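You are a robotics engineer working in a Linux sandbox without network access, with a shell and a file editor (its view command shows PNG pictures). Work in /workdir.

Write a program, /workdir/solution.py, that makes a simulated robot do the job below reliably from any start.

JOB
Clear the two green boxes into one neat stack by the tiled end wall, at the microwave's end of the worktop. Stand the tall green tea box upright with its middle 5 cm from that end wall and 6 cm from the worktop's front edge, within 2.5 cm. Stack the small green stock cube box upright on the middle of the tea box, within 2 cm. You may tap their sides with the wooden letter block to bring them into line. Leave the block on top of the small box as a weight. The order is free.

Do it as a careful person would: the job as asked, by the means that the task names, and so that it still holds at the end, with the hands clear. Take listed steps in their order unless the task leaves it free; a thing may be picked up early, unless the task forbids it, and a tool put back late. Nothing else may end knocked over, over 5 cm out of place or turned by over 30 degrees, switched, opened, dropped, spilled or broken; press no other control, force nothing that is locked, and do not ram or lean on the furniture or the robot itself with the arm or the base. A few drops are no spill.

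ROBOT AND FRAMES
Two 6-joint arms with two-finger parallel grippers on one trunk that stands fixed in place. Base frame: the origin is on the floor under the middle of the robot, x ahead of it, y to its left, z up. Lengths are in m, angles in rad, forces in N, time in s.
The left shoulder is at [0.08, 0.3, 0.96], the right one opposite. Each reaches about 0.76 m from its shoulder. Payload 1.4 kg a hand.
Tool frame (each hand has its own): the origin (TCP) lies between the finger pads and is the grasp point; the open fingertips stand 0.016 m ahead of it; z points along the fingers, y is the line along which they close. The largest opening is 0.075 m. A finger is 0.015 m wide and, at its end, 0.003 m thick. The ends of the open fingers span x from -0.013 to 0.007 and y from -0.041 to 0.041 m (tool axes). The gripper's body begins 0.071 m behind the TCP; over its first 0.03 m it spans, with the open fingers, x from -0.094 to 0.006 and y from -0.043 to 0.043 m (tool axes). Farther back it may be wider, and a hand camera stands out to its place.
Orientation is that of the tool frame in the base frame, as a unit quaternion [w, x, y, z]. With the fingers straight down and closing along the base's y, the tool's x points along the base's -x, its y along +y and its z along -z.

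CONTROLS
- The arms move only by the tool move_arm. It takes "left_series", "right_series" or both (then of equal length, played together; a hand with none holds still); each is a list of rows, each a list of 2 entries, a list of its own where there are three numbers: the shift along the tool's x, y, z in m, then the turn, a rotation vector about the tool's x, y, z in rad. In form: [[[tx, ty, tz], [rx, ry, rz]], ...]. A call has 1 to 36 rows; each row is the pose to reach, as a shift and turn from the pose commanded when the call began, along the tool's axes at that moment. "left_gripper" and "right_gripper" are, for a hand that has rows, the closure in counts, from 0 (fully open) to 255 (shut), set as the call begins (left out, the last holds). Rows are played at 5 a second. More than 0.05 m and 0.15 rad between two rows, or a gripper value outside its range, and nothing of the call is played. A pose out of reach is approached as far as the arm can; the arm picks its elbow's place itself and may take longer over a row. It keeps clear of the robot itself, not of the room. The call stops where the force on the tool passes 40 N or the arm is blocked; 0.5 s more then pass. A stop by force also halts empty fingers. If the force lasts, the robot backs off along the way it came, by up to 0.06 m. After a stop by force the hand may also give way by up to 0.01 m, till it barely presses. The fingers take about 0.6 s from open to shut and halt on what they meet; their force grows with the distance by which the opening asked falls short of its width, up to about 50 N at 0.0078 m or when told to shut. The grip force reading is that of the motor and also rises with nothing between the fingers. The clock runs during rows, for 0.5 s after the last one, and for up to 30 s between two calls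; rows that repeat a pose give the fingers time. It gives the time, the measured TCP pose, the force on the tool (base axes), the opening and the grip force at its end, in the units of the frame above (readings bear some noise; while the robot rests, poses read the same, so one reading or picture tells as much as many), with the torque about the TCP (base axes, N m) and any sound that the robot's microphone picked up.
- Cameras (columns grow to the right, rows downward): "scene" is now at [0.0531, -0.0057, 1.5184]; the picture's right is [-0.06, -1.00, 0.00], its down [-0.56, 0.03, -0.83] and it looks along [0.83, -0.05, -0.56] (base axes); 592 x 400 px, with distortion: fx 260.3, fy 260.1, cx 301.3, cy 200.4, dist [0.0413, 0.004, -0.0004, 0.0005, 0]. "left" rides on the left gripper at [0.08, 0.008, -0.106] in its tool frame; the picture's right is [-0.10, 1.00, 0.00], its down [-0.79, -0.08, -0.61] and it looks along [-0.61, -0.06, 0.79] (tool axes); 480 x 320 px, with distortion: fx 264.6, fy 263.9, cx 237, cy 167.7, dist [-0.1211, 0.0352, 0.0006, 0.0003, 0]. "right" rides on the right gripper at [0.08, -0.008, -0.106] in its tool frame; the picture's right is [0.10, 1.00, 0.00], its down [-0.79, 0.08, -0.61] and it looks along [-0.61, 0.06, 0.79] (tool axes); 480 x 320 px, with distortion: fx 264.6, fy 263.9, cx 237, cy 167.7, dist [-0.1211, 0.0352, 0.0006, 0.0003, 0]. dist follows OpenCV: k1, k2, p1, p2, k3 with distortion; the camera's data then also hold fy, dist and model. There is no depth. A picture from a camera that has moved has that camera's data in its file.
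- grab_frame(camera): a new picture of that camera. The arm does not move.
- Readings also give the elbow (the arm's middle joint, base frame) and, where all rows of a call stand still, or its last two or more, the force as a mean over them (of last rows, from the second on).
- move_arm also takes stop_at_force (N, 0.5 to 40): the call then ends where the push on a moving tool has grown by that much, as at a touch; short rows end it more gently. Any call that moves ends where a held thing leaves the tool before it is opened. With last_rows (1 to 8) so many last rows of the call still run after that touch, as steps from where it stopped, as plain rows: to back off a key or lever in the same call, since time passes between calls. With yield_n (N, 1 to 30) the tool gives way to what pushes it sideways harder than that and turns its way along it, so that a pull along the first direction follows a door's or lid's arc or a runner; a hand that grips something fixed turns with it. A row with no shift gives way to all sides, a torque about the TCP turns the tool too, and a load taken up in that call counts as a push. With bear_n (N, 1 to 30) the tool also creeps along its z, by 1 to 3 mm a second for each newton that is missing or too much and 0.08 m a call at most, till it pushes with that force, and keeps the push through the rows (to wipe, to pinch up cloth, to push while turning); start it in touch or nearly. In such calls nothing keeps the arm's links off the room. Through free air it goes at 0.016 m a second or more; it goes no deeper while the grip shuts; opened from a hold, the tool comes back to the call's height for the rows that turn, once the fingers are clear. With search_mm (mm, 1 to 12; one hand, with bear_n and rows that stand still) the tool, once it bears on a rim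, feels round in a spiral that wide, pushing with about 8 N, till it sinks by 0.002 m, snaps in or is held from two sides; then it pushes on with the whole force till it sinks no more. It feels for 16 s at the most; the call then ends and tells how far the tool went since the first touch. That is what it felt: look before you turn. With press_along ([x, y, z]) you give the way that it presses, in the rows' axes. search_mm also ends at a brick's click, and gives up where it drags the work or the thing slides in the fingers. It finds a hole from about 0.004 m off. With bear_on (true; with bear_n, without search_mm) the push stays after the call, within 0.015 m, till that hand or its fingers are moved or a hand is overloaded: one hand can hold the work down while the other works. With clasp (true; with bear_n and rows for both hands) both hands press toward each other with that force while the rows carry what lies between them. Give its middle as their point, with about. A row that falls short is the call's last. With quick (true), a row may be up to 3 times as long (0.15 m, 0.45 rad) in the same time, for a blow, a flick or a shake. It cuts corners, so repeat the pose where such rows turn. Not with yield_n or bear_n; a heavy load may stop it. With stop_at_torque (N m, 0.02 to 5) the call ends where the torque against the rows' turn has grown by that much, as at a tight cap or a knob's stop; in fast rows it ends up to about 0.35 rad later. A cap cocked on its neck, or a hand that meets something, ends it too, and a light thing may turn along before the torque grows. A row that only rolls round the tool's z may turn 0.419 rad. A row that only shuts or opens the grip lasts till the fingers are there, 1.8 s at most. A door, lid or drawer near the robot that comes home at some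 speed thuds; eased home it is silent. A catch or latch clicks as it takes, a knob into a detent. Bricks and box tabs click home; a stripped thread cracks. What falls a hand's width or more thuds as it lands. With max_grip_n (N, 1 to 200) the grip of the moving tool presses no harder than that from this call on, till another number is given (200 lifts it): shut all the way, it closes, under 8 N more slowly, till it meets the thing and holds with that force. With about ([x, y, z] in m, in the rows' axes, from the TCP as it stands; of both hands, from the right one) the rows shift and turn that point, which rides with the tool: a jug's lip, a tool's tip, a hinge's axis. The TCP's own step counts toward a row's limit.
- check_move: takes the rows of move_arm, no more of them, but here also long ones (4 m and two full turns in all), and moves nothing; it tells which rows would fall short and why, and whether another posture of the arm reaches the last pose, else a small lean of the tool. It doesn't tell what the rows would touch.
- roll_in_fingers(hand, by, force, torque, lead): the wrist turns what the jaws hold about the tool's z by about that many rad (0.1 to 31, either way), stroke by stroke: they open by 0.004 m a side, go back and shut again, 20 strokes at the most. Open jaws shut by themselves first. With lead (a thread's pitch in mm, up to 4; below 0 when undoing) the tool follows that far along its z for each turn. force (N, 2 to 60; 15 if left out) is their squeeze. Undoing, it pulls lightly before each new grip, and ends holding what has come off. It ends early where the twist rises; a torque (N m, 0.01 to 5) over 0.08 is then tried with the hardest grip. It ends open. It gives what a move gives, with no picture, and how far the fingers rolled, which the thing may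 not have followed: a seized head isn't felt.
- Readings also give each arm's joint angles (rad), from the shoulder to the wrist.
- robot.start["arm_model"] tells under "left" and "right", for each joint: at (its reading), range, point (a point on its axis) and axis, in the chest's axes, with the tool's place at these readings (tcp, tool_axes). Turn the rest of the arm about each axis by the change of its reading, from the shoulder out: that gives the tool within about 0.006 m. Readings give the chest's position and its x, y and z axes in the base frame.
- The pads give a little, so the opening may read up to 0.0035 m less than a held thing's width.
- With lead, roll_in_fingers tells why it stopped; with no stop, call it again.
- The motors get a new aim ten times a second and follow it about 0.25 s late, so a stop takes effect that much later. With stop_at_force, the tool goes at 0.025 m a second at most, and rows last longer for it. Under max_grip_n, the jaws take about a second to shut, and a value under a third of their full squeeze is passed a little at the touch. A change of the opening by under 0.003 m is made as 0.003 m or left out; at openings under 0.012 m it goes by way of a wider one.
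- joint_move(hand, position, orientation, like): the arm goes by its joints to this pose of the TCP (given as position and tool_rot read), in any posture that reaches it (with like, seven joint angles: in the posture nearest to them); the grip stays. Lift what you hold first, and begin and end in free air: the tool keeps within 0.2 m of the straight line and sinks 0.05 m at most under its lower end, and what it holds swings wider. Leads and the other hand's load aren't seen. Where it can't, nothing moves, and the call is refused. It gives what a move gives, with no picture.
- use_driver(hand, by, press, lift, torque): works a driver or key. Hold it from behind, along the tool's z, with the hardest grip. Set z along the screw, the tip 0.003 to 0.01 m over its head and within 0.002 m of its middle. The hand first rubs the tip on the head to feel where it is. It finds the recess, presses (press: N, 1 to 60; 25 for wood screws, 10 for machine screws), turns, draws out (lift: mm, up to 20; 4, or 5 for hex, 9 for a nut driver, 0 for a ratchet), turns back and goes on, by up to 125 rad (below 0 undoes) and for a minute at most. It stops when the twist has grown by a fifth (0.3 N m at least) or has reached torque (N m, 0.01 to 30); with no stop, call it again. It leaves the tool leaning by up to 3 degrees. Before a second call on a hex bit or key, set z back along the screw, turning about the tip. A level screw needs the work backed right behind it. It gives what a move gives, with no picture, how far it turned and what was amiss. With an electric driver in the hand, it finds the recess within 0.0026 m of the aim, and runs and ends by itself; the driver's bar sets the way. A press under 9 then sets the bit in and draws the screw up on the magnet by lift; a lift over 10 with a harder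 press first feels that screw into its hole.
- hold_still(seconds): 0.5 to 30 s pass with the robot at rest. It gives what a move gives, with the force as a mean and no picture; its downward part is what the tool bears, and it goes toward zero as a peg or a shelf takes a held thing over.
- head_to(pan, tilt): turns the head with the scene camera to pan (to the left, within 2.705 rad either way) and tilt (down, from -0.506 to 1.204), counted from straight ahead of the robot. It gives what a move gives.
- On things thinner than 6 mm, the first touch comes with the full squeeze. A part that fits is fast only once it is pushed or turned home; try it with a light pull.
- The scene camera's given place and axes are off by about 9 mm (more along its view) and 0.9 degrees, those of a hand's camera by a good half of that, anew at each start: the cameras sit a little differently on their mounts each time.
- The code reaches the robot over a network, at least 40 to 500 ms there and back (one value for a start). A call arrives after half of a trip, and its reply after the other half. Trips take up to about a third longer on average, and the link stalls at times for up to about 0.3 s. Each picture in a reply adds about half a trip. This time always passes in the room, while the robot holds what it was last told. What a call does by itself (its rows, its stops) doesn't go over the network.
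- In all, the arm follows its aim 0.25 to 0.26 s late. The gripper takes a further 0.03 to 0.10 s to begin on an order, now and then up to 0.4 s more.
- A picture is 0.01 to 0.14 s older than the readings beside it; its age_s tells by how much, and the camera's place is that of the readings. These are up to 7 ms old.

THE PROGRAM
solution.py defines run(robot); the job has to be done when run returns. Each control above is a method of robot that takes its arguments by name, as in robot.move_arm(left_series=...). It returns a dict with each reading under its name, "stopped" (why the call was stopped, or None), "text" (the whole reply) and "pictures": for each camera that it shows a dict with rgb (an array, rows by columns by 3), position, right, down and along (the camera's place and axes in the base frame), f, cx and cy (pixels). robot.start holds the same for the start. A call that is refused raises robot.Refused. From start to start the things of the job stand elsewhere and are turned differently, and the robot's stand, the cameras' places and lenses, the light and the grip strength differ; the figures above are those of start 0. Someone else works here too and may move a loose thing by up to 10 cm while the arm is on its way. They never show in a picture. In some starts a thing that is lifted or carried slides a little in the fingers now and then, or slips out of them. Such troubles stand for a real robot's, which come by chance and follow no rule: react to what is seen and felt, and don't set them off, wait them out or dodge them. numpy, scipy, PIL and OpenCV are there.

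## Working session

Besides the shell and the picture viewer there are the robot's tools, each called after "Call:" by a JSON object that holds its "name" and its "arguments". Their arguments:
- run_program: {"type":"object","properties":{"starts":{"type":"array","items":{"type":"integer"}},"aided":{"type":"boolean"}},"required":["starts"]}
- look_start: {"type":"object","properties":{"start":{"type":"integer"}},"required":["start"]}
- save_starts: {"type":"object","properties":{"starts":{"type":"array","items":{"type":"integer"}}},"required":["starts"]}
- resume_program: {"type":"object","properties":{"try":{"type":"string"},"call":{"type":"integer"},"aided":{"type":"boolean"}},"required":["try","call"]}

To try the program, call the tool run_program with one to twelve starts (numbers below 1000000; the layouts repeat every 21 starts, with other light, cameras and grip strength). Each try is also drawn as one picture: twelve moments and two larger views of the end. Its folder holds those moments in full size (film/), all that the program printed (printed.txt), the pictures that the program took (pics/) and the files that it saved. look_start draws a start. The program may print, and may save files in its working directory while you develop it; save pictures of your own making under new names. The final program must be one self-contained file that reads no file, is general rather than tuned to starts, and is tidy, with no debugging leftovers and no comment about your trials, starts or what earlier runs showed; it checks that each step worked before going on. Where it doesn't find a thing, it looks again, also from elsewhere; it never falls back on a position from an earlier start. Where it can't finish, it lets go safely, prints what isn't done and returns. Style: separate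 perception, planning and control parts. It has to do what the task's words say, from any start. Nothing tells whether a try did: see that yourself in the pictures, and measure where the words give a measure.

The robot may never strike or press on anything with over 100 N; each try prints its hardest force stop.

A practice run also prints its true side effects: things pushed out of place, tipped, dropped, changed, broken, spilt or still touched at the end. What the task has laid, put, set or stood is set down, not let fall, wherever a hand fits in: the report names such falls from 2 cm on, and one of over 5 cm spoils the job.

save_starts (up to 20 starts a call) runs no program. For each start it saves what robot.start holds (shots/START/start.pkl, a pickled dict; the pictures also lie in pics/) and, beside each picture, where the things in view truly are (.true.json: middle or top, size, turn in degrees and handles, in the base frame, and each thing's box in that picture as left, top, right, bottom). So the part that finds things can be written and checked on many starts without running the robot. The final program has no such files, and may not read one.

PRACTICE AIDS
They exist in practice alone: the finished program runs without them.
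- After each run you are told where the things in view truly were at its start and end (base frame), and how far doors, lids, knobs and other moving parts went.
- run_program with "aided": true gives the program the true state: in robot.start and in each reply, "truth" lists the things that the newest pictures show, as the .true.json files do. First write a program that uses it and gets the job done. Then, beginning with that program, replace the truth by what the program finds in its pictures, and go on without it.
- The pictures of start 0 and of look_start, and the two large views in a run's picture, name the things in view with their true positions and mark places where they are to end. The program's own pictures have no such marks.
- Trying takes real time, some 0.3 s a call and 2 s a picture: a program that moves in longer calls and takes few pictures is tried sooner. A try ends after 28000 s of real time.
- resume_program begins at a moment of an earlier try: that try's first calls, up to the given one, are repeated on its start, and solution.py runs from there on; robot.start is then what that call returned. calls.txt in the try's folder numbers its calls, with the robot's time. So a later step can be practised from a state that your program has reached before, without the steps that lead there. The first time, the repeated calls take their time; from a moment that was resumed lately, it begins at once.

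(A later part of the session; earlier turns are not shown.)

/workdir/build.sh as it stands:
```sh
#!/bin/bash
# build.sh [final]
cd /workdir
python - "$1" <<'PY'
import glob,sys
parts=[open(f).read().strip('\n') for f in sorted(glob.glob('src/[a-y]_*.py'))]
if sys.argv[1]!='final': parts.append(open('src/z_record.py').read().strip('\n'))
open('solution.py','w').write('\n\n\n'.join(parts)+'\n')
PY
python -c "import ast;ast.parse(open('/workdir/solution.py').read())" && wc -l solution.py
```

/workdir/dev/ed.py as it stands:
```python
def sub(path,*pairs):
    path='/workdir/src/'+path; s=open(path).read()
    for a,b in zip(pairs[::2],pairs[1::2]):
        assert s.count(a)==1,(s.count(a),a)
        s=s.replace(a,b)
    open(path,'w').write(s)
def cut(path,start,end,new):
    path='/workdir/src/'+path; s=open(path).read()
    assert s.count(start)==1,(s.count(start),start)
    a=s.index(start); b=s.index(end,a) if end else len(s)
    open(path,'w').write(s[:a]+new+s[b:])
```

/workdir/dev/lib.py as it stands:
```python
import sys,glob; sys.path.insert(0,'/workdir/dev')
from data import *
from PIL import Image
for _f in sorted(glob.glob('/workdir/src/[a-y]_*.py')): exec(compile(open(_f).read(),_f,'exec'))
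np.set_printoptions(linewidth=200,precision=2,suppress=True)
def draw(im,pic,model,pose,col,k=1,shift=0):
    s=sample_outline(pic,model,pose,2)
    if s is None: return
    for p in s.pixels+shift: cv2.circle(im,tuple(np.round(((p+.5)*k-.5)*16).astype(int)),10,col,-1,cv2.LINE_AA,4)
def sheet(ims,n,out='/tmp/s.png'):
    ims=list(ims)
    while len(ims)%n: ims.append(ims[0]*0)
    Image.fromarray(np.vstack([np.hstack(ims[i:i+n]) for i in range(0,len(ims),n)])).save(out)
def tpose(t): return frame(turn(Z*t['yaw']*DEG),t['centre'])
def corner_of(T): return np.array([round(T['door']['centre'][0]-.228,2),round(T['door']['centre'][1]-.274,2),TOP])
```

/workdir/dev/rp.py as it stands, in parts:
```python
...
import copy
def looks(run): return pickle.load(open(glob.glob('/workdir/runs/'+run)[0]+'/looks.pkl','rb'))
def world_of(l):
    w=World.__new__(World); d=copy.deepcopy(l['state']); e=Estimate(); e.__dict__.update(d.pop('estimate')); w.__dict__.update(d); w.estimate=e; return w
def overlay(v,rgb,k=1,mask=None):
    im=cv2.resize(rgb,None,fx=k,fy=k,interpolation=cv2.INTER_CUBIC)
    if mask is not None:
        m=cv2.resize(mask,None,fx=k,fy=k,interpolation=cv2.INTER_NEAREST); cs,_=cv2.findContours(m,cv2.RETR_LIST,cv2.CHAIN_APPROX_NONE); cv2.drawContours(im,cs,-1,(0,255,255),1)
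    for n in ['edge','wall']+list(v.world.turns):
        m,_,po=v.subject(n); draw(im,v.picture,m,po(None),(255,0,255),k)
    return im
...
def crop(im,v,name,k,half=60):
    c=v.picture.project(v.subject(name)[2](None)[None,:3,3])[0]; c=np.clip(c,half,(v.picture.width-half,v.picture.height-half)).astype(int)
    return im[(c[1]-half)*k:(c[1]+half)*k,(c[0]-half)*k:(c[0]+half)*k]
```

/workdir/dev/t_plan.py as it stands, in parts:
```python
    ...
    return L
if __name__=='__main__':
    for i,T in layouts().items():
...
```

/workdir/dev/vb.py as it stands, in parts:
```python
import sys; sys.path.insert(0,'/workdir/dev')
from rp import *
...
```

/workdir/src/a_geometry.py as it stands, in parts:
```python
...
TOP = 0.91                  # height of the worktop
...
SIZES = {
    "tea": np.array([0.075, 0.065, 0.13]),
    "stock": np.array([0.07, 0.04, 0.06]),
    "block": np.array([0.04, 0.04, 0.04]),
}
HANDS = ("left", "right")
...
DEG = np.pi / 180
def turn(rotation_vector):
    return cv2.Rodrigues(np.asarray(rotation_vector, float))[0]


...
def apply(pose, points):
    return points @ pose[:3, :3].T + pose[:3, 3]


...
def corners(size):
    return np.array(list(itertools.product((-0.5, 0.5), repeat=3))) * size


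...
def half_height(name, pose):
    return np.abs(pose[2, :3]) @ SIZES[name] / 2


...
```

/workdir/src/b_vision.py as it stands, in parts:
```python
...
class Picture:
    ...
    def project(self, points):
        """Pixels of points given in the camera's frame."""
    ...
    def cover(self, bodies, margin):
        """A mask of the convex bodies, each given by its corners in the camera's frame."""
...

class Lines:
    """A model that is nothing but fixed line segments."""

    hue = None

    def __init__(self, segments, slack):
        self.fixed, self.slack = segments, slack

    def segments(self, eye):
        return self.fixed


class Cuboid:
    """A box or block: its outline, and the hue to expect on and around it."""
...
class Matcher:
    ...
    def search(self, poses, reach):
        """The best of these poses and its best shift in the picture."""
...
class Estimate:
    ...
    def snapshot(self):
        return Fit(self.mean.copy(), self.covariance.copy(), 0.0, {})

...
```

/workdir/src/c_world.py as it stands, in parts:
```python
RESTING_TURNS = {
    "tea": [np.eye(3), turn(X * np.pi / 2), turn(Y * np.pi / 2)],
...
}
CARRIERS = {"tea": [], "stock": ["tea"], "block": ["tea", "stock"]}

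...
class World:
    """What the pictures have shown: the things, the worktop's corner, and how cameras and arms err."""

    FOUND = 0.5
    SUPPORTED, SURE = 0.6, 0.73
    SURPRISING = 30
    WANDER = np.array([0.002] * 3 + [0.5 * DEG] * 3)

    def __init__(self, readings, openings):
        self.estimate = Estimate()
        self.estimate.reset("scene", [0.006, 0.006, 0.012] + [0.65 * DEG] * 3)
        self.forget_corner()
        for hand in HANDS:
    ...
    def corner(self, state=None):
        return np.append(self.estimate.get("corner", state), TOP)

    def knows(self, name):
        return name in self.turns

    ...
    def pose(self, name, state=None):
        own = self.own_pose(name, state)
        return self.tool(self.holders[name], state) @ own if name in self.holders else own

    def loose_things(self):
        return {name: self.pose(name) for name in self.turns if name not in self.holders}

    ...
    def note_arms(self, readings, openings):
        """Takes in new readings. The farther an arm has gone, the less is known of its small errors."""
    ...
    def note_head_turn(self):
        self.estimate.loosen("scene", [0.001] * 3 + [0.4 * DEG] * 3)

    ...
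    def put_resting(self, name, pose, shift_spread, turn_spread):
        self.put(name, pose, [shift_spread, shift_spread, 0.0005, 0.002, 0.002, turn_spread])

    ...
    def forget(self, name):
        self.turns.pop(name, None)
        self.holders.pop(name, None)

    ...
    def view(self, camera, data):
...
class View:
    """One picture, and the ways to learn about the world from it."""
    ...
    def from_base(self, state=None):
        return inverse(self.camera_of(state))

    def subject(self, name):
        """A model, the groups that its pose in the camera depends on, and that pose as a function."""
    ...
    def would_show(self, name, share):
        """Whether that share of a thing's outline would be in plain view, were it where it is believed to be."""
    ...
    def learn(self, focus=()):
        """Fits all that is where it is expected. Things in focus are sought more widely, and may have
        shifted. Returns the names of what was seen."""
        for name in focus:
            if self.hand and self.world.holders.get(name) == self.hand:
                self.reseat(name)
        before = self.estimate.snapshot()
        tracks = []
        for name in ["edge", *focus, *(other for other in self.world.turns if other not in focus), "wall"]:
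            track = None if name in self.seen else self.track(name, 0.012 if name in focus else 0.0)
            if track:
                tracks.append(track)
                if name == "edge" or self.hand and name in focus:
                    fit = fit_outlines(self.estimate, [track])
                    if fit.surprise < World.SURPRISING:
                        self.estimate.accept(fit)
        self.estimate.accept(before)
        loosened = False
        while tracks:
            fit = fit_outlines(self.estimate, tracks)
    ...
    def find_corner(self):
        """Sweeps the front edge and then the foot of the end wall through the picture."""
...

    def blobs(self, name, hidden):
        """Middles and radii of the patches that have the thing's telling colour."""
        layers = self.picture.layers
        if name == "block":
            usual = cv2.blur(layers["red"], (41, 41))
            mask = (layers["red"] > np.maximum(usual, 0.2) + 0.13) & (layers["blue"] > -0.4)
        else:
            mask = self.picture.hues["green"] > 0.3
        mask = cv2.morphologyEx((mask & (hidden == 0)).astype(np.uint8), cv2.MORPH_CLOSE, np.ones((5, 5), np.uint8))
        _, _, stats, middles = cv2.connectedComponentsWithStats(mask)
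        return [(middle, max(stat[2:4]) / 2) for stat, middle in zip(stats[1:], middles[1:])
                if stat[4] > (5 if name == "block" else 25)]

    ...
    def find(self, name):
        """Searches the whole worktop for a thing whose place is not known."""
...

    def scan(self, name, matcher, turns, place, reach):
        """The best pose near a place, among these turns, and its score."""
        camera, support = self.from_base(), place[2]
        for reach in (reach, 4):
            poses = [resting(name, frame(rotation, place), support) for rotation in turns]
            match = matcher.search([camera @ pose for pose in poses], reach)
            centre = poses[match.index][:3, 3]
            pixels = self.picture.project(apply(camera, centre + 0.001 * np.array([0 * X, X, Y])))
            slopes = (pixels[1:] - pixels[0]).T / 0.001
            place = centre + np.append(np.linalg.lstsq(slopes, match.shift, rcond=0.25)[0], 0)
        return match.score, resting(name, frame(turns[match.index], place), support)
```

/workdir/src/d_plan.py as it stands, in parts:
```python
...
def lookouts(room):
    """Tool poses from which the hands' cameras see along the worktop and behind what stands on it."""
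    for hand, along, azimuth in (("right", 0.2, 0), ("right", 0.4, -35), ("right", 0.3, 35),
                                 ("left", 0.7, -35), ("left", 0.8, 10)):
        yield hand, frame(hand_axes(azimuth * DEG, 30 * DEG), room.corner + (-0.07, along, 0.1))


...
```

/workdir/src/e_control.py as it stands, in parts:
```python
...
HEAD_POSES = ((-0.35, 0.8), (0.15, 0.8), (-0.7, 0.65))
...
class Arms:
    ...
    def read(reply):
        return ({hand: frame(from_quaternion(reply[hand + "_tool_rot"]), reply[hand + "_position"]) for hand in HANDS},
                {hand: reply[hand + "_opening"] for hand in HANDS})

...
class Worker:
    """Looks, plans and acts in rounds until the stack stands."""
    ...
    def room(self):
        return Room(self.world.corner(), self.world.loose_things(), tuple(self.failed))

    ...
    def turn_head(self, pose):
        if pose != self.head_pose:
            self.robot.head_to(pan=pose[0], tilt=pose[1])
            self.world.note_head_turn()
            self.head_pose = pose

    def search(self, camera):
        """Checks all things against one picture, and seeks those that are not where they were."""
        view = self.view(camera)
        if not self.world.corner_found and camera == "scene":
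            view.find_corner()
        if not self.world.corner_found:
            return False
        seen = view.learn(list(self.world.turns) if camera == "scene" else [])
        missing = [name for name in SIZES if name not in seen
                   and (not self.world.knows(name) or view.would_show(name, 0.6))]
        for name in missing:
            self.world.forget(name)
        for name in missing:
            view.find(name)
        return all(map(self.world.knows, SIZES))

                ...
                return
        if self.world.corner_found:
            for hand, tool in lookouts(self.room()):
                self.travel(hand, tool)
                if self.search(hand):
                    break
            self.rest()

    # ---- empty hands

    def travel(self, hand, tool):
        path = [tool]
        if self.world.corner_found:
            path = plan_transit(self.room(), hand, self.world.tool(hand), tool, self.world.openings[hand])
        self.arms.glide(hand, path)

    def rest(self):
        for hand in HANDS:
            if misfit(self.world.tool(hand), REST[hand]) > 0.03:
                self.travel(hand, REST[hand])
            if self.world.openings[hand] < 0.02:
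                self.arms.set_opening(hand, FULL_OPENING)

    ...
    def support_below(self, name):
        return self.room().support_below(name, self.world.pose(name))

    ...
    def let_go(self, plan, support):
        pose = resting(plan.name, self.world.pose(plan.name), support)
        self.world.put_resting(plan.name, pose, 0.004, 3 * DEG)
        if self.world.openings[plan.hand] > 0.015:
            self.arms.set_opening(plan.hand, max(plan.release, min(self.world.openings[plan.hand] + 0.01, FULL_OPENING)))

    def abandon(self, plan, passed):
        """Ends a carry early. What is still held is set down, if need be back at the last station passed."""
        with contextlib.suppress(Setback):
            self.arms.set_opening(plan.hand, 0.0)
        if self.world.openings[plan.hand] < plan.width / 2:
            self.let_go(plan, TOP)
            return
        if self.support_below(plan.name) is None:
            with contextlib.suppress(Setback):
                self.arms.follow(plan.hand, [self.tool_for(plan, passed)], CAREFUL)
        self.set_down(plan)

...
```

View /tmp/s.png

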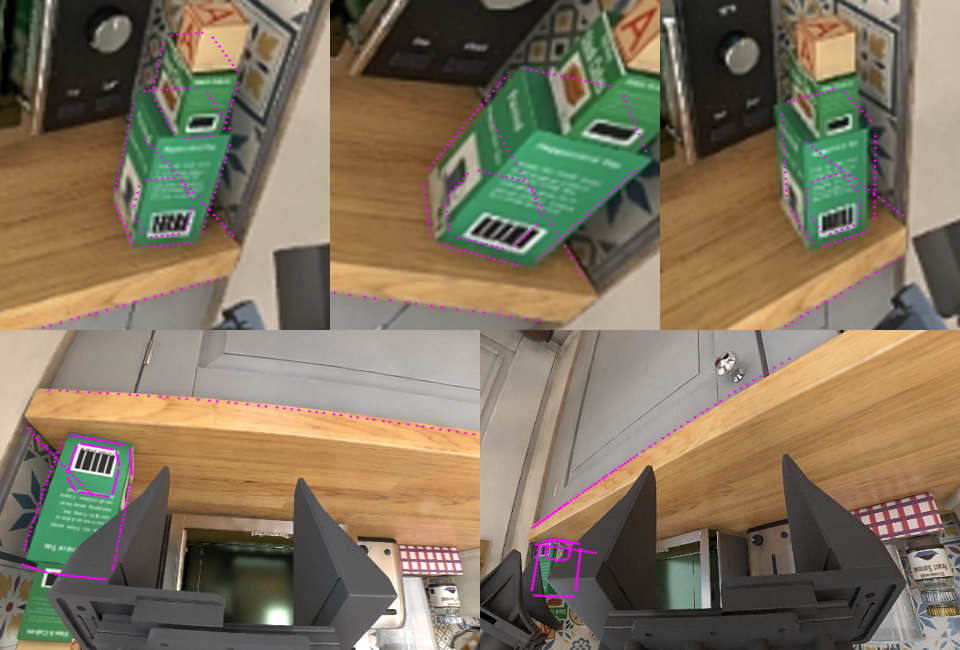

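```bash
cd /workdir && cat > dev/t_find.py <<'E'
"""Scores of whole-worktop finds of a thing: where it is truly in view, and where it is not."""
from rp import *
import multiprocessing as mp, lib
name=sys.argv[1]
def one(job):
    d,step=job; L=looks(d.split('/')[-1]); out=[]
    for i,l in enumerate(L):
        w=world_of(l)
        if not w.corner_found or w.holders or name not in l['T']: continue
        lookout=l['cam']!='scene' and l['acts'] and not l['acts'][0][1]
        if not lookout and i%step: continue
        v=w.view(l['cam'],l['data']); 
        if lookout or l['cam']=='scene': v.learn([n for n in w.turns if n!=name] if l['cam']=='scene' else [])
        sc=[]; S=View.scan
        def s(self,*a): r=S(self,*a); sc.append(r); return r
        View.scan=s; v.seen.discard(name); v.find(name); View.scan=S
        show=name in l['fresh']
        if w.knows(name):
            p=w.pose(name); e=np.linalg.norm(p[:3,3]-l['T'][name]['centre']); k=min(sc,key=lambda r:np.linalg.norm(r[1][:3,3]-p[:3,3])-.01*r[0])[0]
            m,_,po=v.subject(name); c=po(None); px=v.picture.cover([apply(c,corners(SIZES[name]))],0)>0
            red=v.picture.layers['red'][px]; 
            out.append((d[-11:],i,l['cam'],'OK' if e<.035 else 'FALSE',round(float(k),2),round(c[2,3],2),int(e*1e3),np.percentile(red,[10,50,90]).round(2)))
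        else: out.append((d[-11:],i,l['cam'],'miss' if show else 'none',round(float(max([r[0] for r in sc],default=0)),2),0,0,0))
    return out
if __name__=='__main__':
    R=sum(mp.Pool(2).map(one,[(d,int(sys.argv[3])) for g in sys.argv[2].split() for d in sorted(glob.glob('/workdir/runs/'+g))],1),[])
    pickle.dump(R,open('/tmp/find.pkl','wb'))
    for cam in (0,1):
        for kind in ('OK','FALSE','miss','none'):
            S=[r for r in R if r[3]==kind and (r[2]=='scene')==cam]
            if S: print('scene' if cam else 'hand',kind,len(S),np.percentile([r[4] for r in S],[0,10,50,90,100]))
    for r in [r for r in R if r[3]=='FALSE'][:14]: print(*r)
    for r in [r for r in R if r[3]=='OK'][::17][:8]: print(*r)
E
time python dev/t_find.py block '016_start6[89] 015_start5[2-5]' 4
```

```text
hand OK 50 [0.52 0.66 0.9  1.   1.03]
hand FALSE 32 [0.48 0.6  0.72 0.77 0.81]
hand miss 38 [0.   0.27 0.67 0.77 0.97]
hand none 28 [0.   0.   0.7  0.74 0.75]
scene OK 10 [1.01 1.02 1.03 1.04 1.04]
scene miss 3 [0.   0.16 0.78 0.8  0.81]
scene none 13 [0. 0. 0. 0. 0.]
016_start69 78 right FALSE 0.75 0.45 1229 [0.2  0.21 0.23]
016_start69 84 right FALSE 0.72 0.44 1225 [0.2  0.21 0.23]
016_start69 92 right FALSE 0.72 0.55 1242 [0.2  0.21 0.24]
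016_start69 96 right FALSE 0.73 0.44 1225 [0.2  0.21 0.23]
016_start69 102 right FALSE 0.72 0.45 1236 [0.2  0.21 0.23]
016_start69 108 right FALSE 0.72 0.44 1224 [0.2  0.21 0.23]
016_start69 114 right FALSE 0.73 0.46 1240 [0.2  0.21 0.23]
016_start69 116 left FALSE 0.48 0.2 1311 [0.18 0.23 0.29]
016_start69 120 right FALSE 0.74 0.45 1232 [0.2  0.21 0.23]
016_start69 124 right FALSE 0.71 0.44 1224 [0.2  0.21 0.23]
016_start69 130 right FALSE 0.76 0.46 1238 [0.2  0.21 0.23]
016_start69 132 left FALSE 0.59 0.13 1275 [0.19 0.22 0.28]
016_start69 138 right FALSE 0.73 0.58 1264 [0.2  0.21 0.23]
016_start69 143 right FALSE 0.74 0.44 1228 [0.2  0.21 0.23]
016_start68 4 right OK 0.85 0.3 21 [0.17 0.18 0.29]
016_start69 36 right OK 0.81 0.26 24 [0.11 0.2  0.45]
015_start53 68 right OK 0.95 0.24 7 [0.15 0.27 0.61]
015_start55 20 scene OK 1.03 0.85 5 [0.24 0.3  0.37]
real	1m43.940s
user	3m4.533s
sys	0m1.324s
```

```bash
cd /workdir && python - <<'E'
import sys; sys.path.insert(0,'dev')
from ed import *
cut('c_world.py','    def blobs(self, name, hidden):','    def scan(self, name','''    def telling_colour(self, name, hidden):
        """A mask of the green of the boxes, or of the red of the block's letters."""
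        layers = self.picture.layers
        if name == "block":
            usual = cv2.blur(layers["red"], (41, 41))
            mask = (layers["red"] > np.maximum(usual, 0.2) + 0.13) & (layers["blue"] > -0.4)
        else:
            mask = self.picture.hues["green"] > 0.3
        return cv2.morphologyEx((mask & (hidden == 0)).astype(np.uint8), cv2.MORPH_CLOSE, np.ones((5, 5), np.uint8))

    def places(self, name):
        """Groups of points, on the worktop and on other things, where this one could be standing."""
        ahead, along = np.mgrid[0:0.26:0.01, 0.01:1.1:0.01].reshape(2, -1)
        free = (ahead < 0.2) | (along > 0.44)
        groups = [np.column_stack([ahead, along, 0 * ahead])[free] + self.world.corner()]
        for other, pose in self.world.loose_things().items():
            if other in CARRIERS[name]:
                groups.append((pose[:3, 3] + Z * half_height(other, pose))[None])
                if name == "block" and not self.world.knows("stock"):
                    groups.append(groups[-1] + Z * SIZES["stock"][2])
        return groups

    def find(self, name):
        """Searches the whole worktop for a thing whose place is not known."""
        self.world.forget(name)
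        model, camera = Cuboid(name), self.from_base()
        matcher = self.matcher(name, model, 0.0)
        colour = self.telling_colour(name, matcher.hidden)
        best = (World.FOUND, None)
        for (middle, radius), places in itertools.product(patches(colour, 5 if name == "block" else 25),
                                                          self.places(name)):
            seen = apply(camera, places + Z * model.size[2] / 2)
            size = model.size.max() * self.picture.focal[0] / np.maximum(seen[:, 2], 0.05)
            miss = np.linalg.norm(self.picture.project(seen) - middle, axis=1)
            near = np.flatnonzero((miss < 0.6 * size + radius) & (seen[:, 2] > 0.1) & (radius > 0.1 * size))
            depths = np.round(np.log(seen[near, 2]) / (0.08 if self.hand else 10))
            for depth, (tipped, turns) in itertools.product(set(depths), enumerate(RESTING_TURNS[name])):
                index = min(near[depths == depth], key=lambda i: miss[i])
                score, pose = self.scan(name, matcher, turns, places[index], radius + 0.4 * size[index])
                outline = self.picture.cover([apply(camera @ pose, corners(model.size))], 0)
                if ((outline & colour).sum() > 0.02 * outline.sum()
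                        and np.linalg.norm((places - pose[:3, 3])[:, :2], axis=1).min() < 0.035):
                    best = max(best, (score - 0.03 * bool(tipped), pose), key=lambda entry: entry[0])
        if best[1] is not None:
            self.world.put_resting(name, best[1], 0.01, 6 * DEG)
            if name not in self.learn([name]):
                self.world.forget(name)

''')
cut('c_world.py','RESTING_TURNS = {','CARRIERS =','''def yaws_of(rotation, period):
    return [turn(Z * yaw * DEG) @ rotation for yaw in range(0, period, 10)]


# For each face that a thing may stand on, its own first, the turns that look different.
RESTING_TURNS = {
    "tea": [yaws_of(turn(tilt * DEG), 180) for tilt in (0 * X, 90 * X, 90 * Y)],
    "stock": [yaws_of(turn(tilt * DEG), period)
              for tilt, period in ((0 * X, 180), (180 * X, 180), (90 * X, 360), (90 * Y, 360))],
    "block": [yaws_of(np.eye(3), 90)],
}
''')
sub('b_vision.py','''class Lines:
''','''def patches(mask, least_area):
    """The middles and radii of a mask's connected parts."""
    _, _, stats, middles = cv2.connectedComponentsWithStats(mask)
    return [(middle, max(stat[2:4]) / 2) for stat, middle in zip(stats[1:], middles[1:]) if stat[4] > least_area]


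class Lines:
''')
sub('e_control.py','''            self.let_go(plan, TOP)
''','''            self.let_go(plan, self.support_below(plan.name) or TOP)
''','''        for name in missing:
            view.find(name)
''','''        for name in missing:
            view.find(name)
        if "block" in missing and self.world.knows("block") and not self.world.knows("stock"):
            view.find("stock")      # with the block known, one that it stands on can be made out
''')
E
time python dev/t_find.py block '016_start6[89] 015_start5[2-5]' 4
```

```text
hand OK 49 [0.52 0.65 0.9  1.   1.03]
hand FALSE 24 [0.44 0.49 0.71 0.77 0.81]
hand miss 36 [0.   0.19 0.67 0.78 0.97]
hand none 39 [0.   0.   0.71 0.74 0.77]
scene OK 10 [1.01 1.02 1.03 1.04 1.04]
scene miss 3 [0.   0.16 0.78 0.8  0.81]
scene none 13 [0. 0. 0. 0. 0.]
016_start68 20 right FALSE 0.61 0.22 62 [0.12 0.28 0.32]
016_start68 92 right FALSE 0.68 0.49 635 [0.26 0.28 0.3 ]
016_start69 78 right FALSE 0.75 0.46 1237 [0.2  0.21 0.23]
016_start69 96 right FALSE 0.7 0.45 1229 [0.2  0.21 0.23]
016_start69 102 right FALSE 0.72 0.45 1236 [0.2  0.21 0.23]
016_start69 114 right FALSE 0.73 0.47 1248 [0.2  0.21 0.23]
016_start69 116 left FALSE 0.48 0.2 1311 [0.18 0.23 0.29]
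016_start69 130 right FALSE 0.77 0.46 1241 [0.2  0.21 0.23]
016_start69 132 left FALSE 0.45 0.18 1302 [0.19 0.22 0.28]
016_start69 144 left FALSE 0.5 0.23 1306 [0.05 0.29 0.62]
016_start69 160 right FALSE 0.72 0.55 1240 [0.2  0.22 0.23]
016_start69 175 left FALSE 0.71 0.33 1325 [0.2  0.22 0.27]
016_start69 176 left FALSE 0.44 0.23 1318 [0.2  0.23 0.28]
016_start69 190 right FALSE 0.71 0.58 1265 [0.2  0.21 0.24]
016_start68 4 right OK 0.85 0.3 21 [0.17 0.18 0.29]
016_start69 48 right OK 0.93 0.19 4 [0.11 0.18 0.47]
015_start53 72 right OK 0.52 0.13 6 [0.14 0.19 0.75]
015_start55 28 left OK 0.89 0.41 18 [-0.05  0.18  0.26]
real	1m47.415s
user	3m8.249s
sys	0m1.115s
```

```bash
cd /workdir && cat > /tmp/dbg.py <<'E'
import sys; sys.path.insert(0,'/workdir/dev')
from rp import *
ims=[]
for r,i in (('016_start69',78),('016_start69',144),('016_start69',175),('016_start68',92)):
    l=looks(r)[i]; w=world_of(l); v=w.view(l['cam'],l['data']); v.learn([]); v.seen.discard('block'); v.find('block')
    m=v.matcher('block',Cuboid('block'),0.0)
    print(w.knows('block') and (w.pose('block')[:3,3]-w.corner()))
    ims.append(overlay(v,l['data']['rgb'].copy(),1,v.telling_colour('block',m.hidden)))
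sheet(ims,2)
E
python /tmp/dbg.py
```

```text
[0.22 0.6  0.02]
[0.27 0.7  0.02]
[0.24 0.78 0.02]
[0.24 0.64 0.02]
```

View /tmp/s.png

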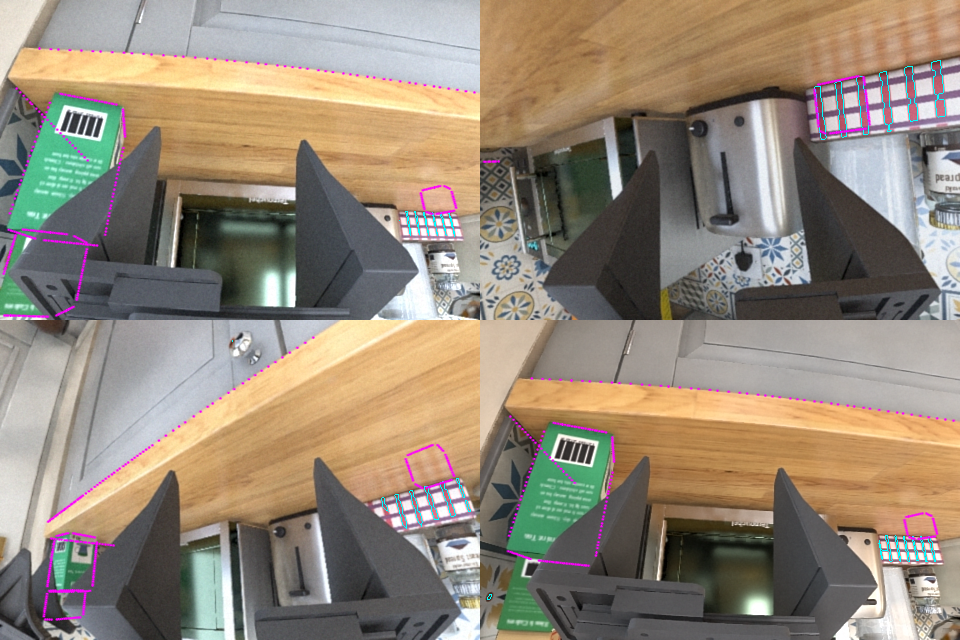

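```bash
cd /workdir && python - <<'E'
import sys; sys.path.insert(0,'dev')
from ed import *
sub('c_world.py','''        best = (World.FOUND, None)
''','''        best = (World.SUPPORTED if self.hand else World.FOUND, None)

        def has_colour(pose):
            outline = self.picture.cover([apply(self.from_base() @ pose, corners(model.size))], 0)
            return (outline & colour).sum() > 0.03 * outline.sum()

''','''                outline = self.picture.cover([apply(camera @ pose, corners(model.size))], 0)
                if ((outline & colour).sum() > 0.02 * outline.sum()
                        and np.linalg.norm((places - pose[:3, 3])[:, :2], axis=1).min() < 0.035):
''','''                if has_colour(pose) and np.linalg.norm((places - pose[:3, 3])[:, :2], axis=1).min() < 0.035:
''','''            self.world.put_resting(name, best[1], 0.01, 6 * DEG)
            if name not in self.learn([name]):
                self.world.forget(name)
''','''            before = self.estimate.snapshot()
            self.world.put_resting(name, best[1], 0.01, 6 * DEG)
            if name not in self.learn([name]) or not has_colour(self.world.pose(name)):
                self.world.forget(name)
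                self.seen.discard(name)
''')
sub('c_world.py','''            before = self.estimate.snapshot()
            self.world.put_resting(name, best[1]''','''            self.world.put_resting(name, best[1]''')
E
time python dev/t_find.py block '016_start6[89] 015_start5[2-5]' 4; cat dev/t_first.py | head -40
```

```text
hand OK 45 [0.62 0.79 0.9  1.   1.03]
hand FALSE 4 [0.65 0.67 0.74 0.77 0.77]
hand miss 44 [0.   0.4  0.67 0.79 0.97]
hand none 55 [0.   0.   0.72 0.75 0.81]
scene OK 10 [1.01 1.02 1.03 1.04 1.04]
scene miss 3 [0.   0.16 0.78 0.8  0.81]
scene none 13 [0. 0. 0. 0. 0.]
015_start52 68 right FALSE 0.72 0.37 276 [0.11 0.27 0.48]
015_start54 4 right FALSE 0.65 0.4 205 [0.1  0.21 0.35]
015_start54 44 right FALSE 0.77 0.22 43 [0.19 0.23 0.52]
015_start55 40 right FALSE 0.77 0.28 53 [0.19 0.27 0.53]
016_start68 4 right OK 0.8 0.31 6 [0.17 0.18 0.36]
016_start69 60 right OK 1.01 0.17 8 [0.12 0.2  0.69]
015_start54 20 right OK 1.01 0.13 9 [0.16 0.22 0.86]
015_start55 68 right OK 1.0 0.14 7 [0.19 0.25 0.78]
"""Replays each run's looks from scratch up to the first grip, with the present priors."""
from rp import *
import lib, multiprocessing as mp
def one(d):
    L=pickle.load(open(d+'/looks.pkl','rb')); s=L[0]['state']; w=World(s['readings'],s['openings']); out=[]; turned_=False
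    F=lib.fit_outlines; last=[0]
    def f(e,t): r=F(e,t); last[0]=r.surprise; return r
    lib.fit_outlines=f
    for l in L[:14]:
        s=l['state']
        if s['holders']: break
        w.note_arms(s['readings'],s['openings'])
        if l['cam']=='scene' and not turned_: w.note_head_turn(); turned_=True
        v=w.view(l['cam'],l['data'])
        if l['cam']=='scene':
            if not w.corner_found: v.find_corner()
            seen=v.learn(list(w.turns))
            for n in SIZES:
                if n not in seen: w.forget(n)
            for n in SIZES:
                if n not in seen: v.find(n)
        elif l['acts'] and l['acts'][0][1] and w.knows(l['acts'][0][1][0]):
            n=l['acts'][0][1][0]; p0=w.pose(n); seen=v.learn([n]); p=w.pose(n); t=l['T'][n]['centre']
            out.append('%s%s%.0f/%.0f s%.0f'%(n[0],'+' if n in seen else '-',np.linalg.norm(p0[:3,3]-t)*1e3,np.linalg.norm((p-p0)[:3,3])*1e3,last[0]))
    lib.fit_outlines=F
    return d[-11:]+' '+' | '.join(out)
if __name__=='__main__':
    for r in mp.Pool(2).map(one,sorted(glob.glob('/workdir/runs/'+sys.argv[1]))): print(r)
real	1m43.125s
user	3m0.926s
sys	0m1.250s
```

```bash
cd /workdir && cat > dev/t_stack.py <<'E'
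"""Finds the finished stack from scratch in each run's last scene picture, and tracks it as the program did."""
from rp import *
import multiprocessing as mp
def one(d):
    L=[l for l in looks(d.split('/')[-1]) if l['cam']=='scene']; l=L[-1] if '016_start68' not in d else L[-3]
    out=d[-11:]
    for scratch in (0,1):
        w=world_of(l); k=Worker.__new__(Worker); k.world=w; k.view=lambda cam: w.view(cam,l['data'])
        if scratch:
            for n in SIZES: w.forget(n)
        k.search('scene'); c=w.corner()-corner_of(l['T'])
        out+=' | '+' '.join('%s %s'%(n[0],'%.0f'%(np.linalg.norm(w.pose(n)[:3,3]-c-l['T'][n]['centre'])*1e3) if w.knows(n) else '--') for n in SIZES if n in l['T'])
    return out
if __name__=='__main__':
    for r in mp.Pool(2).map(one,sum([sorted(glob.glob('/workdir/runs/'+g)) for g in sys.argv[1].split()],[])): print(r)
E
python dev/t_stack.py '014_* 015_* 016_*'
```

```text
014_start40 | t 4 s 4 b 4 | t 3 s -- b --
014_start41 | t 2 s 3 b 2 | t 3 s -- b 2
014_start42 | t 3 s 5 b 2 | t 3 s -- b 1
014_start43 | t 3 s 1 b 4 | t 4 s -- b 6
014_start44 | t 2 s 1 b 3 | t 2 s -- b 4
014_start45 | t 3 s 1 b 5 | t 6 s -- b 5
014_start46 | t 3 s 4 b 2 | t 3 s -- b 2
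014_start47 | t 2 s 3 b 3 | t 1 s -- b 5
014_start48 | t 2 s 2 b 3 | t -- s 131 b --
014_start49 | t 7 s 9 b 5 | t 6 s -- b 5
014_start50 | t 2 s 1 b 5 | t 4 s -- b 4
014_start51 | t 1 s 2 b 3 | t 1 s -- b 5
015_start52 | t 3 s 3 b 1 | t 3 s -- b 1
015_start53 | t 2 s 3 b 1 | t 2 s -- b 2
015_start54 | t 2 s 1 b 4 | t 2 s -- b 5
015_start55 | t 3 s 2 b 1 | t 2 s -- b 3
015_start56 | t 2 s 3 b 1 | t 2 s -- b 2
015_start57 | t 2 s 2 b 2 | t 3 s -- b 3
015_start58 | t 2 s 1 b 2 | t 2 s -- b 3
015_start59 | t 4 s 5 b 3 | t 4 s -- b --
015_start60 | t 3 s 3 b 2 | t 2 s -- b 2
015_start61 | t 3 s 2 b 3 | t 4 s -- b 3
015_start62 | t 3 s 2 b 3 | t 3 s -- b 5
015_start63 | t 2 s 2 b 1 | t 1 s -- b 3
016_start66 | t 1 s 2 b 5 | t 3 s -- b 4
016_start67 | t 3 s 1 b 3 | t 3 s -- b 6
016_start68 | t 1 s -- b 2 | t 1 s -- b 2
016_start69 | t 3 s 4 b -- | t 3 s 6 b --
016_start70 | t 3 s 3 b 1 | t 2 s -- b 2
016_start71 | t 1 s 1 b 3 | t 2 s -- b 3
```

```bash
cd /workdir && python - <<'E'
import sys; sys.path.insert(0,'dev')
from ed import *
sub('c_world.py','''                if name == "block" and not self.world.knows("stock"):
                    groups.append(groups[-1] + Z * SIZES["stock"][2])
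''','')
cut('e_control.py','    def search(self, camera):','    # ---- empty hands','''    def search(self, camera, confirmed):
        """Checks all things against one picture, and seeks those that are not where they were.
        What it sees is added to the confirmed ones, which later pictures do not overrule."""
        view = self.view(camera)
        if not self.world.corner_found and camera == "scene":
            view.find_corner()
        if not self.world.corner_found:
            return False
        confirmed |= view.learn(list(self.world.turns) if camera == "scene" else [])
        missing = [name for name in SIZES if name not in confirmed
                   and (not self.world.knows(name) or view.would_show(name, 0.6))]
        for name in missing:
            self.world.forget(name)
        for name in missing:
            view.find(name)
        confirmed |= view.seen
        return all(map(self.world.knows, SIZES))

    def survey(self):
        """Finds everything with the head's camera or, failing that, with those of the hands."""
        confirmed = set()
        for hand in sorted(set(HANDS) - self.world.calibrated):
            self.view(hand)
        for pose in HEAD_POSES:
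            self.turn_head(pose)
            if self.search("scene", confirmed):
                return
        if self.world.corner_found:
            for hand, tool in lookouts(self.room()):
                self.travel(hand, tool)
                if self.search(hand, confirmed):
                    break
            self.rest()

''')
s=open('src/z_record.py').read()
import re
s=re.sub(r"FAULTS = \[.*\]\n", "FAULTS = []\n", s); open('src/z_record.py','w').write(s)
E
sed -i "s/k.search('scene')/k.search('scene',set())/" dev/t_stack.py
cat > dev/t_scene.py <<'E'
"""From scratch on each run's first scene pictures: which things are found, and how far off (relative to the corner)."""
from rp import *
import multiprocessing as mp
def one(d):
    L=looks(d.split('/')[-1]); s=L[0]['state']; w=World(s['readings'],s['openings']); w.note_head_turn(); k=Worker.__new__(Worker); k.world=w; conf=set(); n=0
    for l in L[2:5]:
        if l['cam']!='scene': break
        w.note_arms(l['state']['readings'],l['state']['openings']); k.view=lambda cam: w.view(cam,l['data']); n+=1
        if k.search('scene',conf): break
        w.note_head_turn()
    c=w.corner()-corner_of(l['T'])
    return d[-11:]+' %d '%n+' '.join('%s%s'%(n[0],'%.0f'%(np.linalg.norm(w.pose(n)[:3,3]-c-l['T'][n]['centre'])*1e3) if w.knows(n) else '--') for n in SIZES if n in l['T'])
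if __name__=='__main__':
    R=mp.Pool(2).map(one,sum([sorted(glob.glob('/workdir/runs/'+g)) for g in sys.argv[1].split()],[]))
    for i in range(0,len(R),4): print(' | '.join(R[i:i+4]))
E
python dev/t_scene.py '013_* 014_* 015_* 016_*'; ./build.sh
```

```text
013_start13 1 t2 s1 b1 | 013_start14 1 t11 s4 b8 | 013_start15 1 t2 s2 b2 | 013_start16 1 t9 s3 b4
013_start18 1 t4 s3 b3 | 013_start19 1 t2 s2 b1 | 013_start20 1 t3 s1 b2 | /013_start3 1 t6 s2 b5
/013_start5 2 t7 s4 b-- | /013_start7 0 t-- s-- b-- | 014_start40 2 t5 s4 b3 | 014_start41 1 t2 s3 b--
014_start42 2 t11 s5 b-- | 014_start43 1 t7 s4 b6 | 014_start44 1 t5 s3 b2 | 014_start45 1 t2 s1 b1
014_start46 1 t3 s2 b2 | 014_start47 0 t-- s-- b-- | 014_start48 1 t3 s2 b-- | 014_start49 0 t-- s-- b--
014_start50 1 t2 s2 b1 | 014_start51 1 t14 s7 b9 | 015_start52 1 t3 s2 b2 | 015_start53 1 t3 s3 b4
015_start54 1 t8 s5 b8 | 015_start55 1 t4 s4 b4 | 015_start56 1 t11 s4 b6 | 015_start57 0 t-- s-- b--
015_start58 1 t2 s2 b1 | 015_start59 3 t6 s5 b-- | 015_start60 1 t8 s8 b8 | 015_start61 1 t3 s4 b2
015_start62 1 t3 s2 b2 | 015_start63 1 t5 s3 b3 | 016_start66 2 t4 s1 b3 | 016_start67 1 t15 s5 b13
016_start68 1 t2 s2 b1 | 016_start69 1 t1 s3 b1 | 016_start70 1 t7 s4 b5 | 016_start71 1 t4 s2 b3
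1842 solution.py
```

```bash
cd /workdir && cat > /tmp/dbg.py <<'E'
import sys; sys.path.insert(0,'/workdir/dev')
from rp import *
R=[];ims=[]
for d in sum([sorted(glob.glob('/workdir/runs/'+g)) for g in '013_* 014_* 015_* 016_*'.split()],[]):
    L=looks(d.split('/')[-1]); S=[l for l in L if l['cam']=='scene']
    for l in S[1:8:3]:
        w=world_of(l)
        if not w.knows('block') or w.holders or not w.corner_found: continue
        v=w.view('scene',l['data'])
        if 'block' not in v.learn(list(w.turns)): continue
        m=v.matcher('block',Cuboid('block'),0.0); col=v.telling_colour('block',m.hidden)
        o=v.picture.cover([apply(v.from_base()@w.pose('block'),corners(SIZES['block']))],0)
        R.append(((o&col).sum()/o.sum(),(o&col).sum(),d[-11:],crop(cv2.resize(l['data']['rgb'],None,fx=4,fy=4),v,'block',4,15)))
R.sort(key=lambda r:r[0]); print(len(R),[(round(r[0],3),int(r[1])) for r in R[:25]]); print(np.percentile([r[0] for r in R],[25,50,75]))
sheet([r[3] for r in R[:16]],8)
E
python /tmp/dbg.py
```

```text
79 [(np.float64(0.0), 0), (np.float64(0.0), 0), (np.float64(0.0), 0), (np.float64(0.016), 4), (np.float64(0.02), 5), (np.float64(0.02), 7), (np.float64(0.026), 8), (np.float64(0.029), 8), (np.float64(0.032), 8), (np.float64(0.032), 12), (np.float64(0.035), 12), (np.float64(0.036), 9), (np.float64(0.036), 10), (np.float64(0.045), 11), (np.float64(0.045), 11), (np.float64(0.045), 16), (np.float64(0.046), 15), (np.float64(0.047), 15), (np.float64(0.049), 12), (np.float64(0.049), 14), (np.float64(0.049), 12), (np.float64(0.052), 15), (np.float64(0.054), 11), (np.float64(0.059), 18), (np.float64(0.059), 18)]
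[0.05 0.08 0.11]
```

View /tmp/s.png

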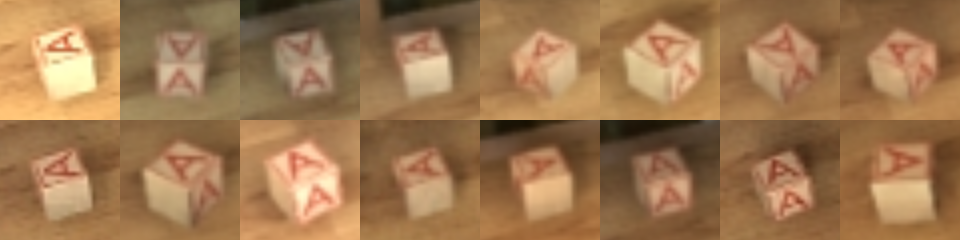

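```bash
cd /workdir && cat > /tmp/dbg.py <<'E'
import sys; sys.path.insert(0,'/workdir/dev')
from rp import *
import os
D=[]
if not os.path.exists('/tmp/redviews.pkl'):
  for d in sum([sorted(glob.glob('/workdir/runs/'+g)) for g in '011_* 012_* 013_* 014_* 015_* 016_*'.split()],[]):
    try: L=looks(d.split('/')[-1])
    except Exception: continue
    S=[l for l in L if l['cam']=='scene']
    for l in S[1:8:3]:
        try:
            w=world_of(l)
            if not w.knows('block') or w.holders or not w.corner_found: continue
            v=w.view('scene',l['data'])
            if 'block' not in v.learn(list(w.turns)): continue
        except Exception: continue
        o=v.picture.cover([apply(v.from_base()@w.pose('block'),corners(SIZES['block']))],0)
        area=v.picture.cover([apply(v.from_base(),w.corner()+np.array(list(itertools.product((0,.26),(0,1.1),(0,.04)))))],0)
        D.append((d[-11:],{k:v.picture.layers[k] for k in ('red','blue','warm')},o,area&(v.matcher('block',Cuboid('block'),0.0).hidden==0)))
  pickle.dump(D,open('/tmp/redviews.pkl','wb'))
D=pickle.load(open('/tmp/redviews.pkl','rb'))
def old(L): return (L['red']>np.maximum(cv2.blur(L['red'],(41,41)),.2)+.13)&(L['blue']>-.4)
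def hat(k,t,u,b): return lambda L:(cv2.morphologyEx(L['red'],cv2.MORPH_TOPHAT,np.ones((k,k),np.uint8))>t)&(L['red']>cv2.blur(L['red'],(41,41))+u)&(L['blue']>b)
def pct(p,t): return lambda L:(L['red']>np.maximum(cv2.blur(L['red'],(41,41)),np.percentile(L['red'],p))+t)&(L['blue']>-.4)
def clo(k,t): return lambda L:(L['red']>cv2.medianBlur(np.clip(L['red']*200+50,0,255).astype(np.uint8),k)/200-.25+t)&(L['blue']>-.4)
def mix(k,t): return lambda L:(cv2.morphologyEx(L['red']+.5*L['blue'],cv2.MORPH_TOPHAT,np.ones((k,k),np.uint8))>t)&(L['red']>cv2.blur(L['red'],(41,41))+.06)
for n,f in dict(old=old,hat11=hat(11,.12,.08,-.4),hat7=hat(7,.1,.06,-.45),hat11b=hat(11,.14,.1,-.5),p90=pct(90,.1),p90b=pct(90,.08),p80=pct(80,.1),med=clo(21,.1),mix=mix(11,.16),mix2=mix(11,.2)).items():
    sh=[];nb=[]
    for _,L,o,area in D:
        m=cv2.morphologyEx(f(L).astype(np.uint8),cv2.MORPH_CLOSE,np.ones((5,5),np.uint8)); sh.append((m&o).sum()/o.sum()); nb.append(len(patches(m&area&(1-o),5)))
    print(n,len(D),'share',np.percentile(sh,[0,2,5,25,50]).round(3).tolist(),'others',np.percentile(nb,[50,90,100]))
E
python /tmp/dbg.py
```

```text
old 107 share [0.0, 0.0, 0.019, 0.048, 0.076] others [0.  0.4 2. ]
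hat11 107 share [0.021, 0.051, 0.058, 0.097, 0.12] others [1. 2. 3.]
hat7 107 share [0.037, 0.045, 0.053, 0.096, 0.131] others [1. 2. 5.]
hat11b 107 share [0.011, 0.021, 0.031, 0.057, 0.088] others [1. 2. 3.]
p90 107 share [0.011, 0.046, 0.054, 0.088, 0.131] others [0. 0. 3.]
p90b 107 share [0.021, 0.063, 0.079, 0.147, 0.218] others [0. 1. 7.]
p80 107 share [0.011, 0.05, 0.063, 0.114, 0.176] others [ 6.  8. 11.]
med 107 share [0.011, 0.043, 0.046, 0.07, 0.098] others [3. 6. 8.]
mix 107 share [0.02, 0.023, 0.033, 0.052, 0.08] others [2.  2.4 4. ]
mix2 107 share [0.0, 0.0, 0.0, 0.012, 0.031] others [1. 2. 4.]
```

```bash
cd /workdir && python - <<'E'
import sys; sys.path.insert(0,'dev')
from ed import *
sub('c_world.py','''            usual = cv2.blur(layers["red"], (41, 41))
            mask = (layers["red"] > np.maximum(usual, 0.2) + 0.13) & (layers["blue"] > -0.4)
''','''            wood = np.maximum(cv2.blur(layers["red"], (41, 41)), np.percentile(layers["red"], 90))
            mask = (layers["red"] > wood + 0.08) & (layers["blue"] > -0.4)
''','> 0.03 * outline.sum()','> 0.02 * outline.sum()')
E
python dev/t_scene.py '013_* 014_* 015_* 016_*'; python dev/t_find.py block '016_start6[89] 015_start5[2-5]' 4
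```

```text
013_start13 1 t2 s1 b1 | 013_start14 1 t11 s4 b8 | 013_start15 1 t2 s2 b2 | 013_start16 1 t9 s3 b4
013_start18 1 t5 s3 b3 | 013_start19 1 t2 s2 b1 | 013_start20 1 t3 s1 b2 | /013_start3 1 t6 s2 b5
/013_start5 1 t6 s4 b6 | /013_start7 0 t-- s-- b-- | 014_start40 1 t4 s4 b2 | 014_start41 1 t2 s3 b2
014_start42 1 t10 s4 b6 | 014_start43 1 t7 s4 b6 | 014_start44 1 t5 s3 b2 | 014_start45 1 t2 s1 b1
014_start46 1 t3 s2 b2 | 014_start47 0 t-- s-- b-- | 014_start48 1 t3 s2 b3 | 014_start49 0 t-- s-- b--
014_start50 1 t2 s2 b1 | 014_start51 1 t14 s7 b9 | 015_start52 1 t3 s2 b2 | 015_start53 1 t3 s3 b4
015_start54 1 t9 s6 b8 | 015_start55 1 t4 s4 b4 | 015_start56 1 t11 s4 b6 | 015_start57 0 t-- s-- b--
015_start58 1 t2 s2 b1 | 015_start59 1 t8 s5 b4 | 015_start60 1 t8 s8 b8 | 015_start61 1 t3 s4 b2
015_start62 1 t3 s2 b2 | 015_start63 1 t5 s3 b3 | 016_start66 1 t3 s2 b4 | 016_start67 1 t15 s5 b13
016_start68 1 t2 s2 b1 | 016_start69 1 t1 s3 b0 | 016_start70 1 t7 s4 b5 | 016_start71 1 t4 s2 b3
hand OK 46 [0.62 0.79 0.9  1.   1.03]
hand FALSE 11 [0.61 0.65 0.71 0.77 0.77]
hand miss 42 [0.   0.41 0.66 0.75 0.97]
hand none 49 [0.   0.   0.71 0.74 0.81]
scene OK 12 [1.   1.01 1.03 1.04 1.04]
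scene miss 1 [0.71 0.71 0.71 0.71 0.71]
scene none 13 [0.   0.   0.   0.65 0.68]
016_start68 20 right FALSE 0.61 0.22 62 [0.12 0.28 0.32]
016_start69 84 right FALSE 0.71 0.46 1239 [0.2  0.21 0.23]
016_start69 124 right FALSE 0.7 0.45 1237 [0.2  0.21 0.23]
016_start69 152 left FALSE 0.67 0.32 1309 [0.2  0.23 0.26]
016_start69 175 left FALSE 0.71 0.33 1322 [0.2  0.22 0.27]
016_start69 184 left FALSE 0.77 0.35 1325 [0.2  0.23 0.27]
016_start69 211 right FALSE 0.73 0.47 1247 [0.2  0.21 0.23]
015_start52 68 right FALSE 0.72 0.37 276 [0.11 0.27 0.48]
015_start54 4 right FALSE 0.65 0.4 205 [0.1  0.21 0.35]
015_start54 44 right FALSE 0.77 0.22 43 [0.19 0.23 0.52]
015_start55 40 right FALSE 0.75 0.26 35 [0.2  0.27 0.51]
016_start68 4 right OK 0.85 0.3 21 [0.17 0.18 0.29]
016_start69 60 right OK 1.01 0.17 8 [0.12 0.2  0.69]
015_start53 80 right OK 1.0 0.23 9 [0.14 0.24 0.6 ]
015_start55 36 scene OK 1.02 0.85 8 [0.24 0.3  0.37]
```

```bash
cd /workdir && python - <<'E'
import sys; sys.path.insert(0,'dev')
from ed import *
sub('c_world.py','best = (World.SUPPORTED if self.hand else World.FOUND, None)','best = (World.FOUND_ON_WOOD if name == "block" else World.FOUND, None)',
'    FOUND = 0.5\n','    FOUND, FOUND_ON_WOOD = 0.5, 0.78\n')
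E
python dev/t_scene.py '013_* 014_* 015_* 016_*' | grep -o "b--" | wc -l; ./build.sh; rm -rf runs/00* runs/010_*
```

```text
4
1842 solution.py
```

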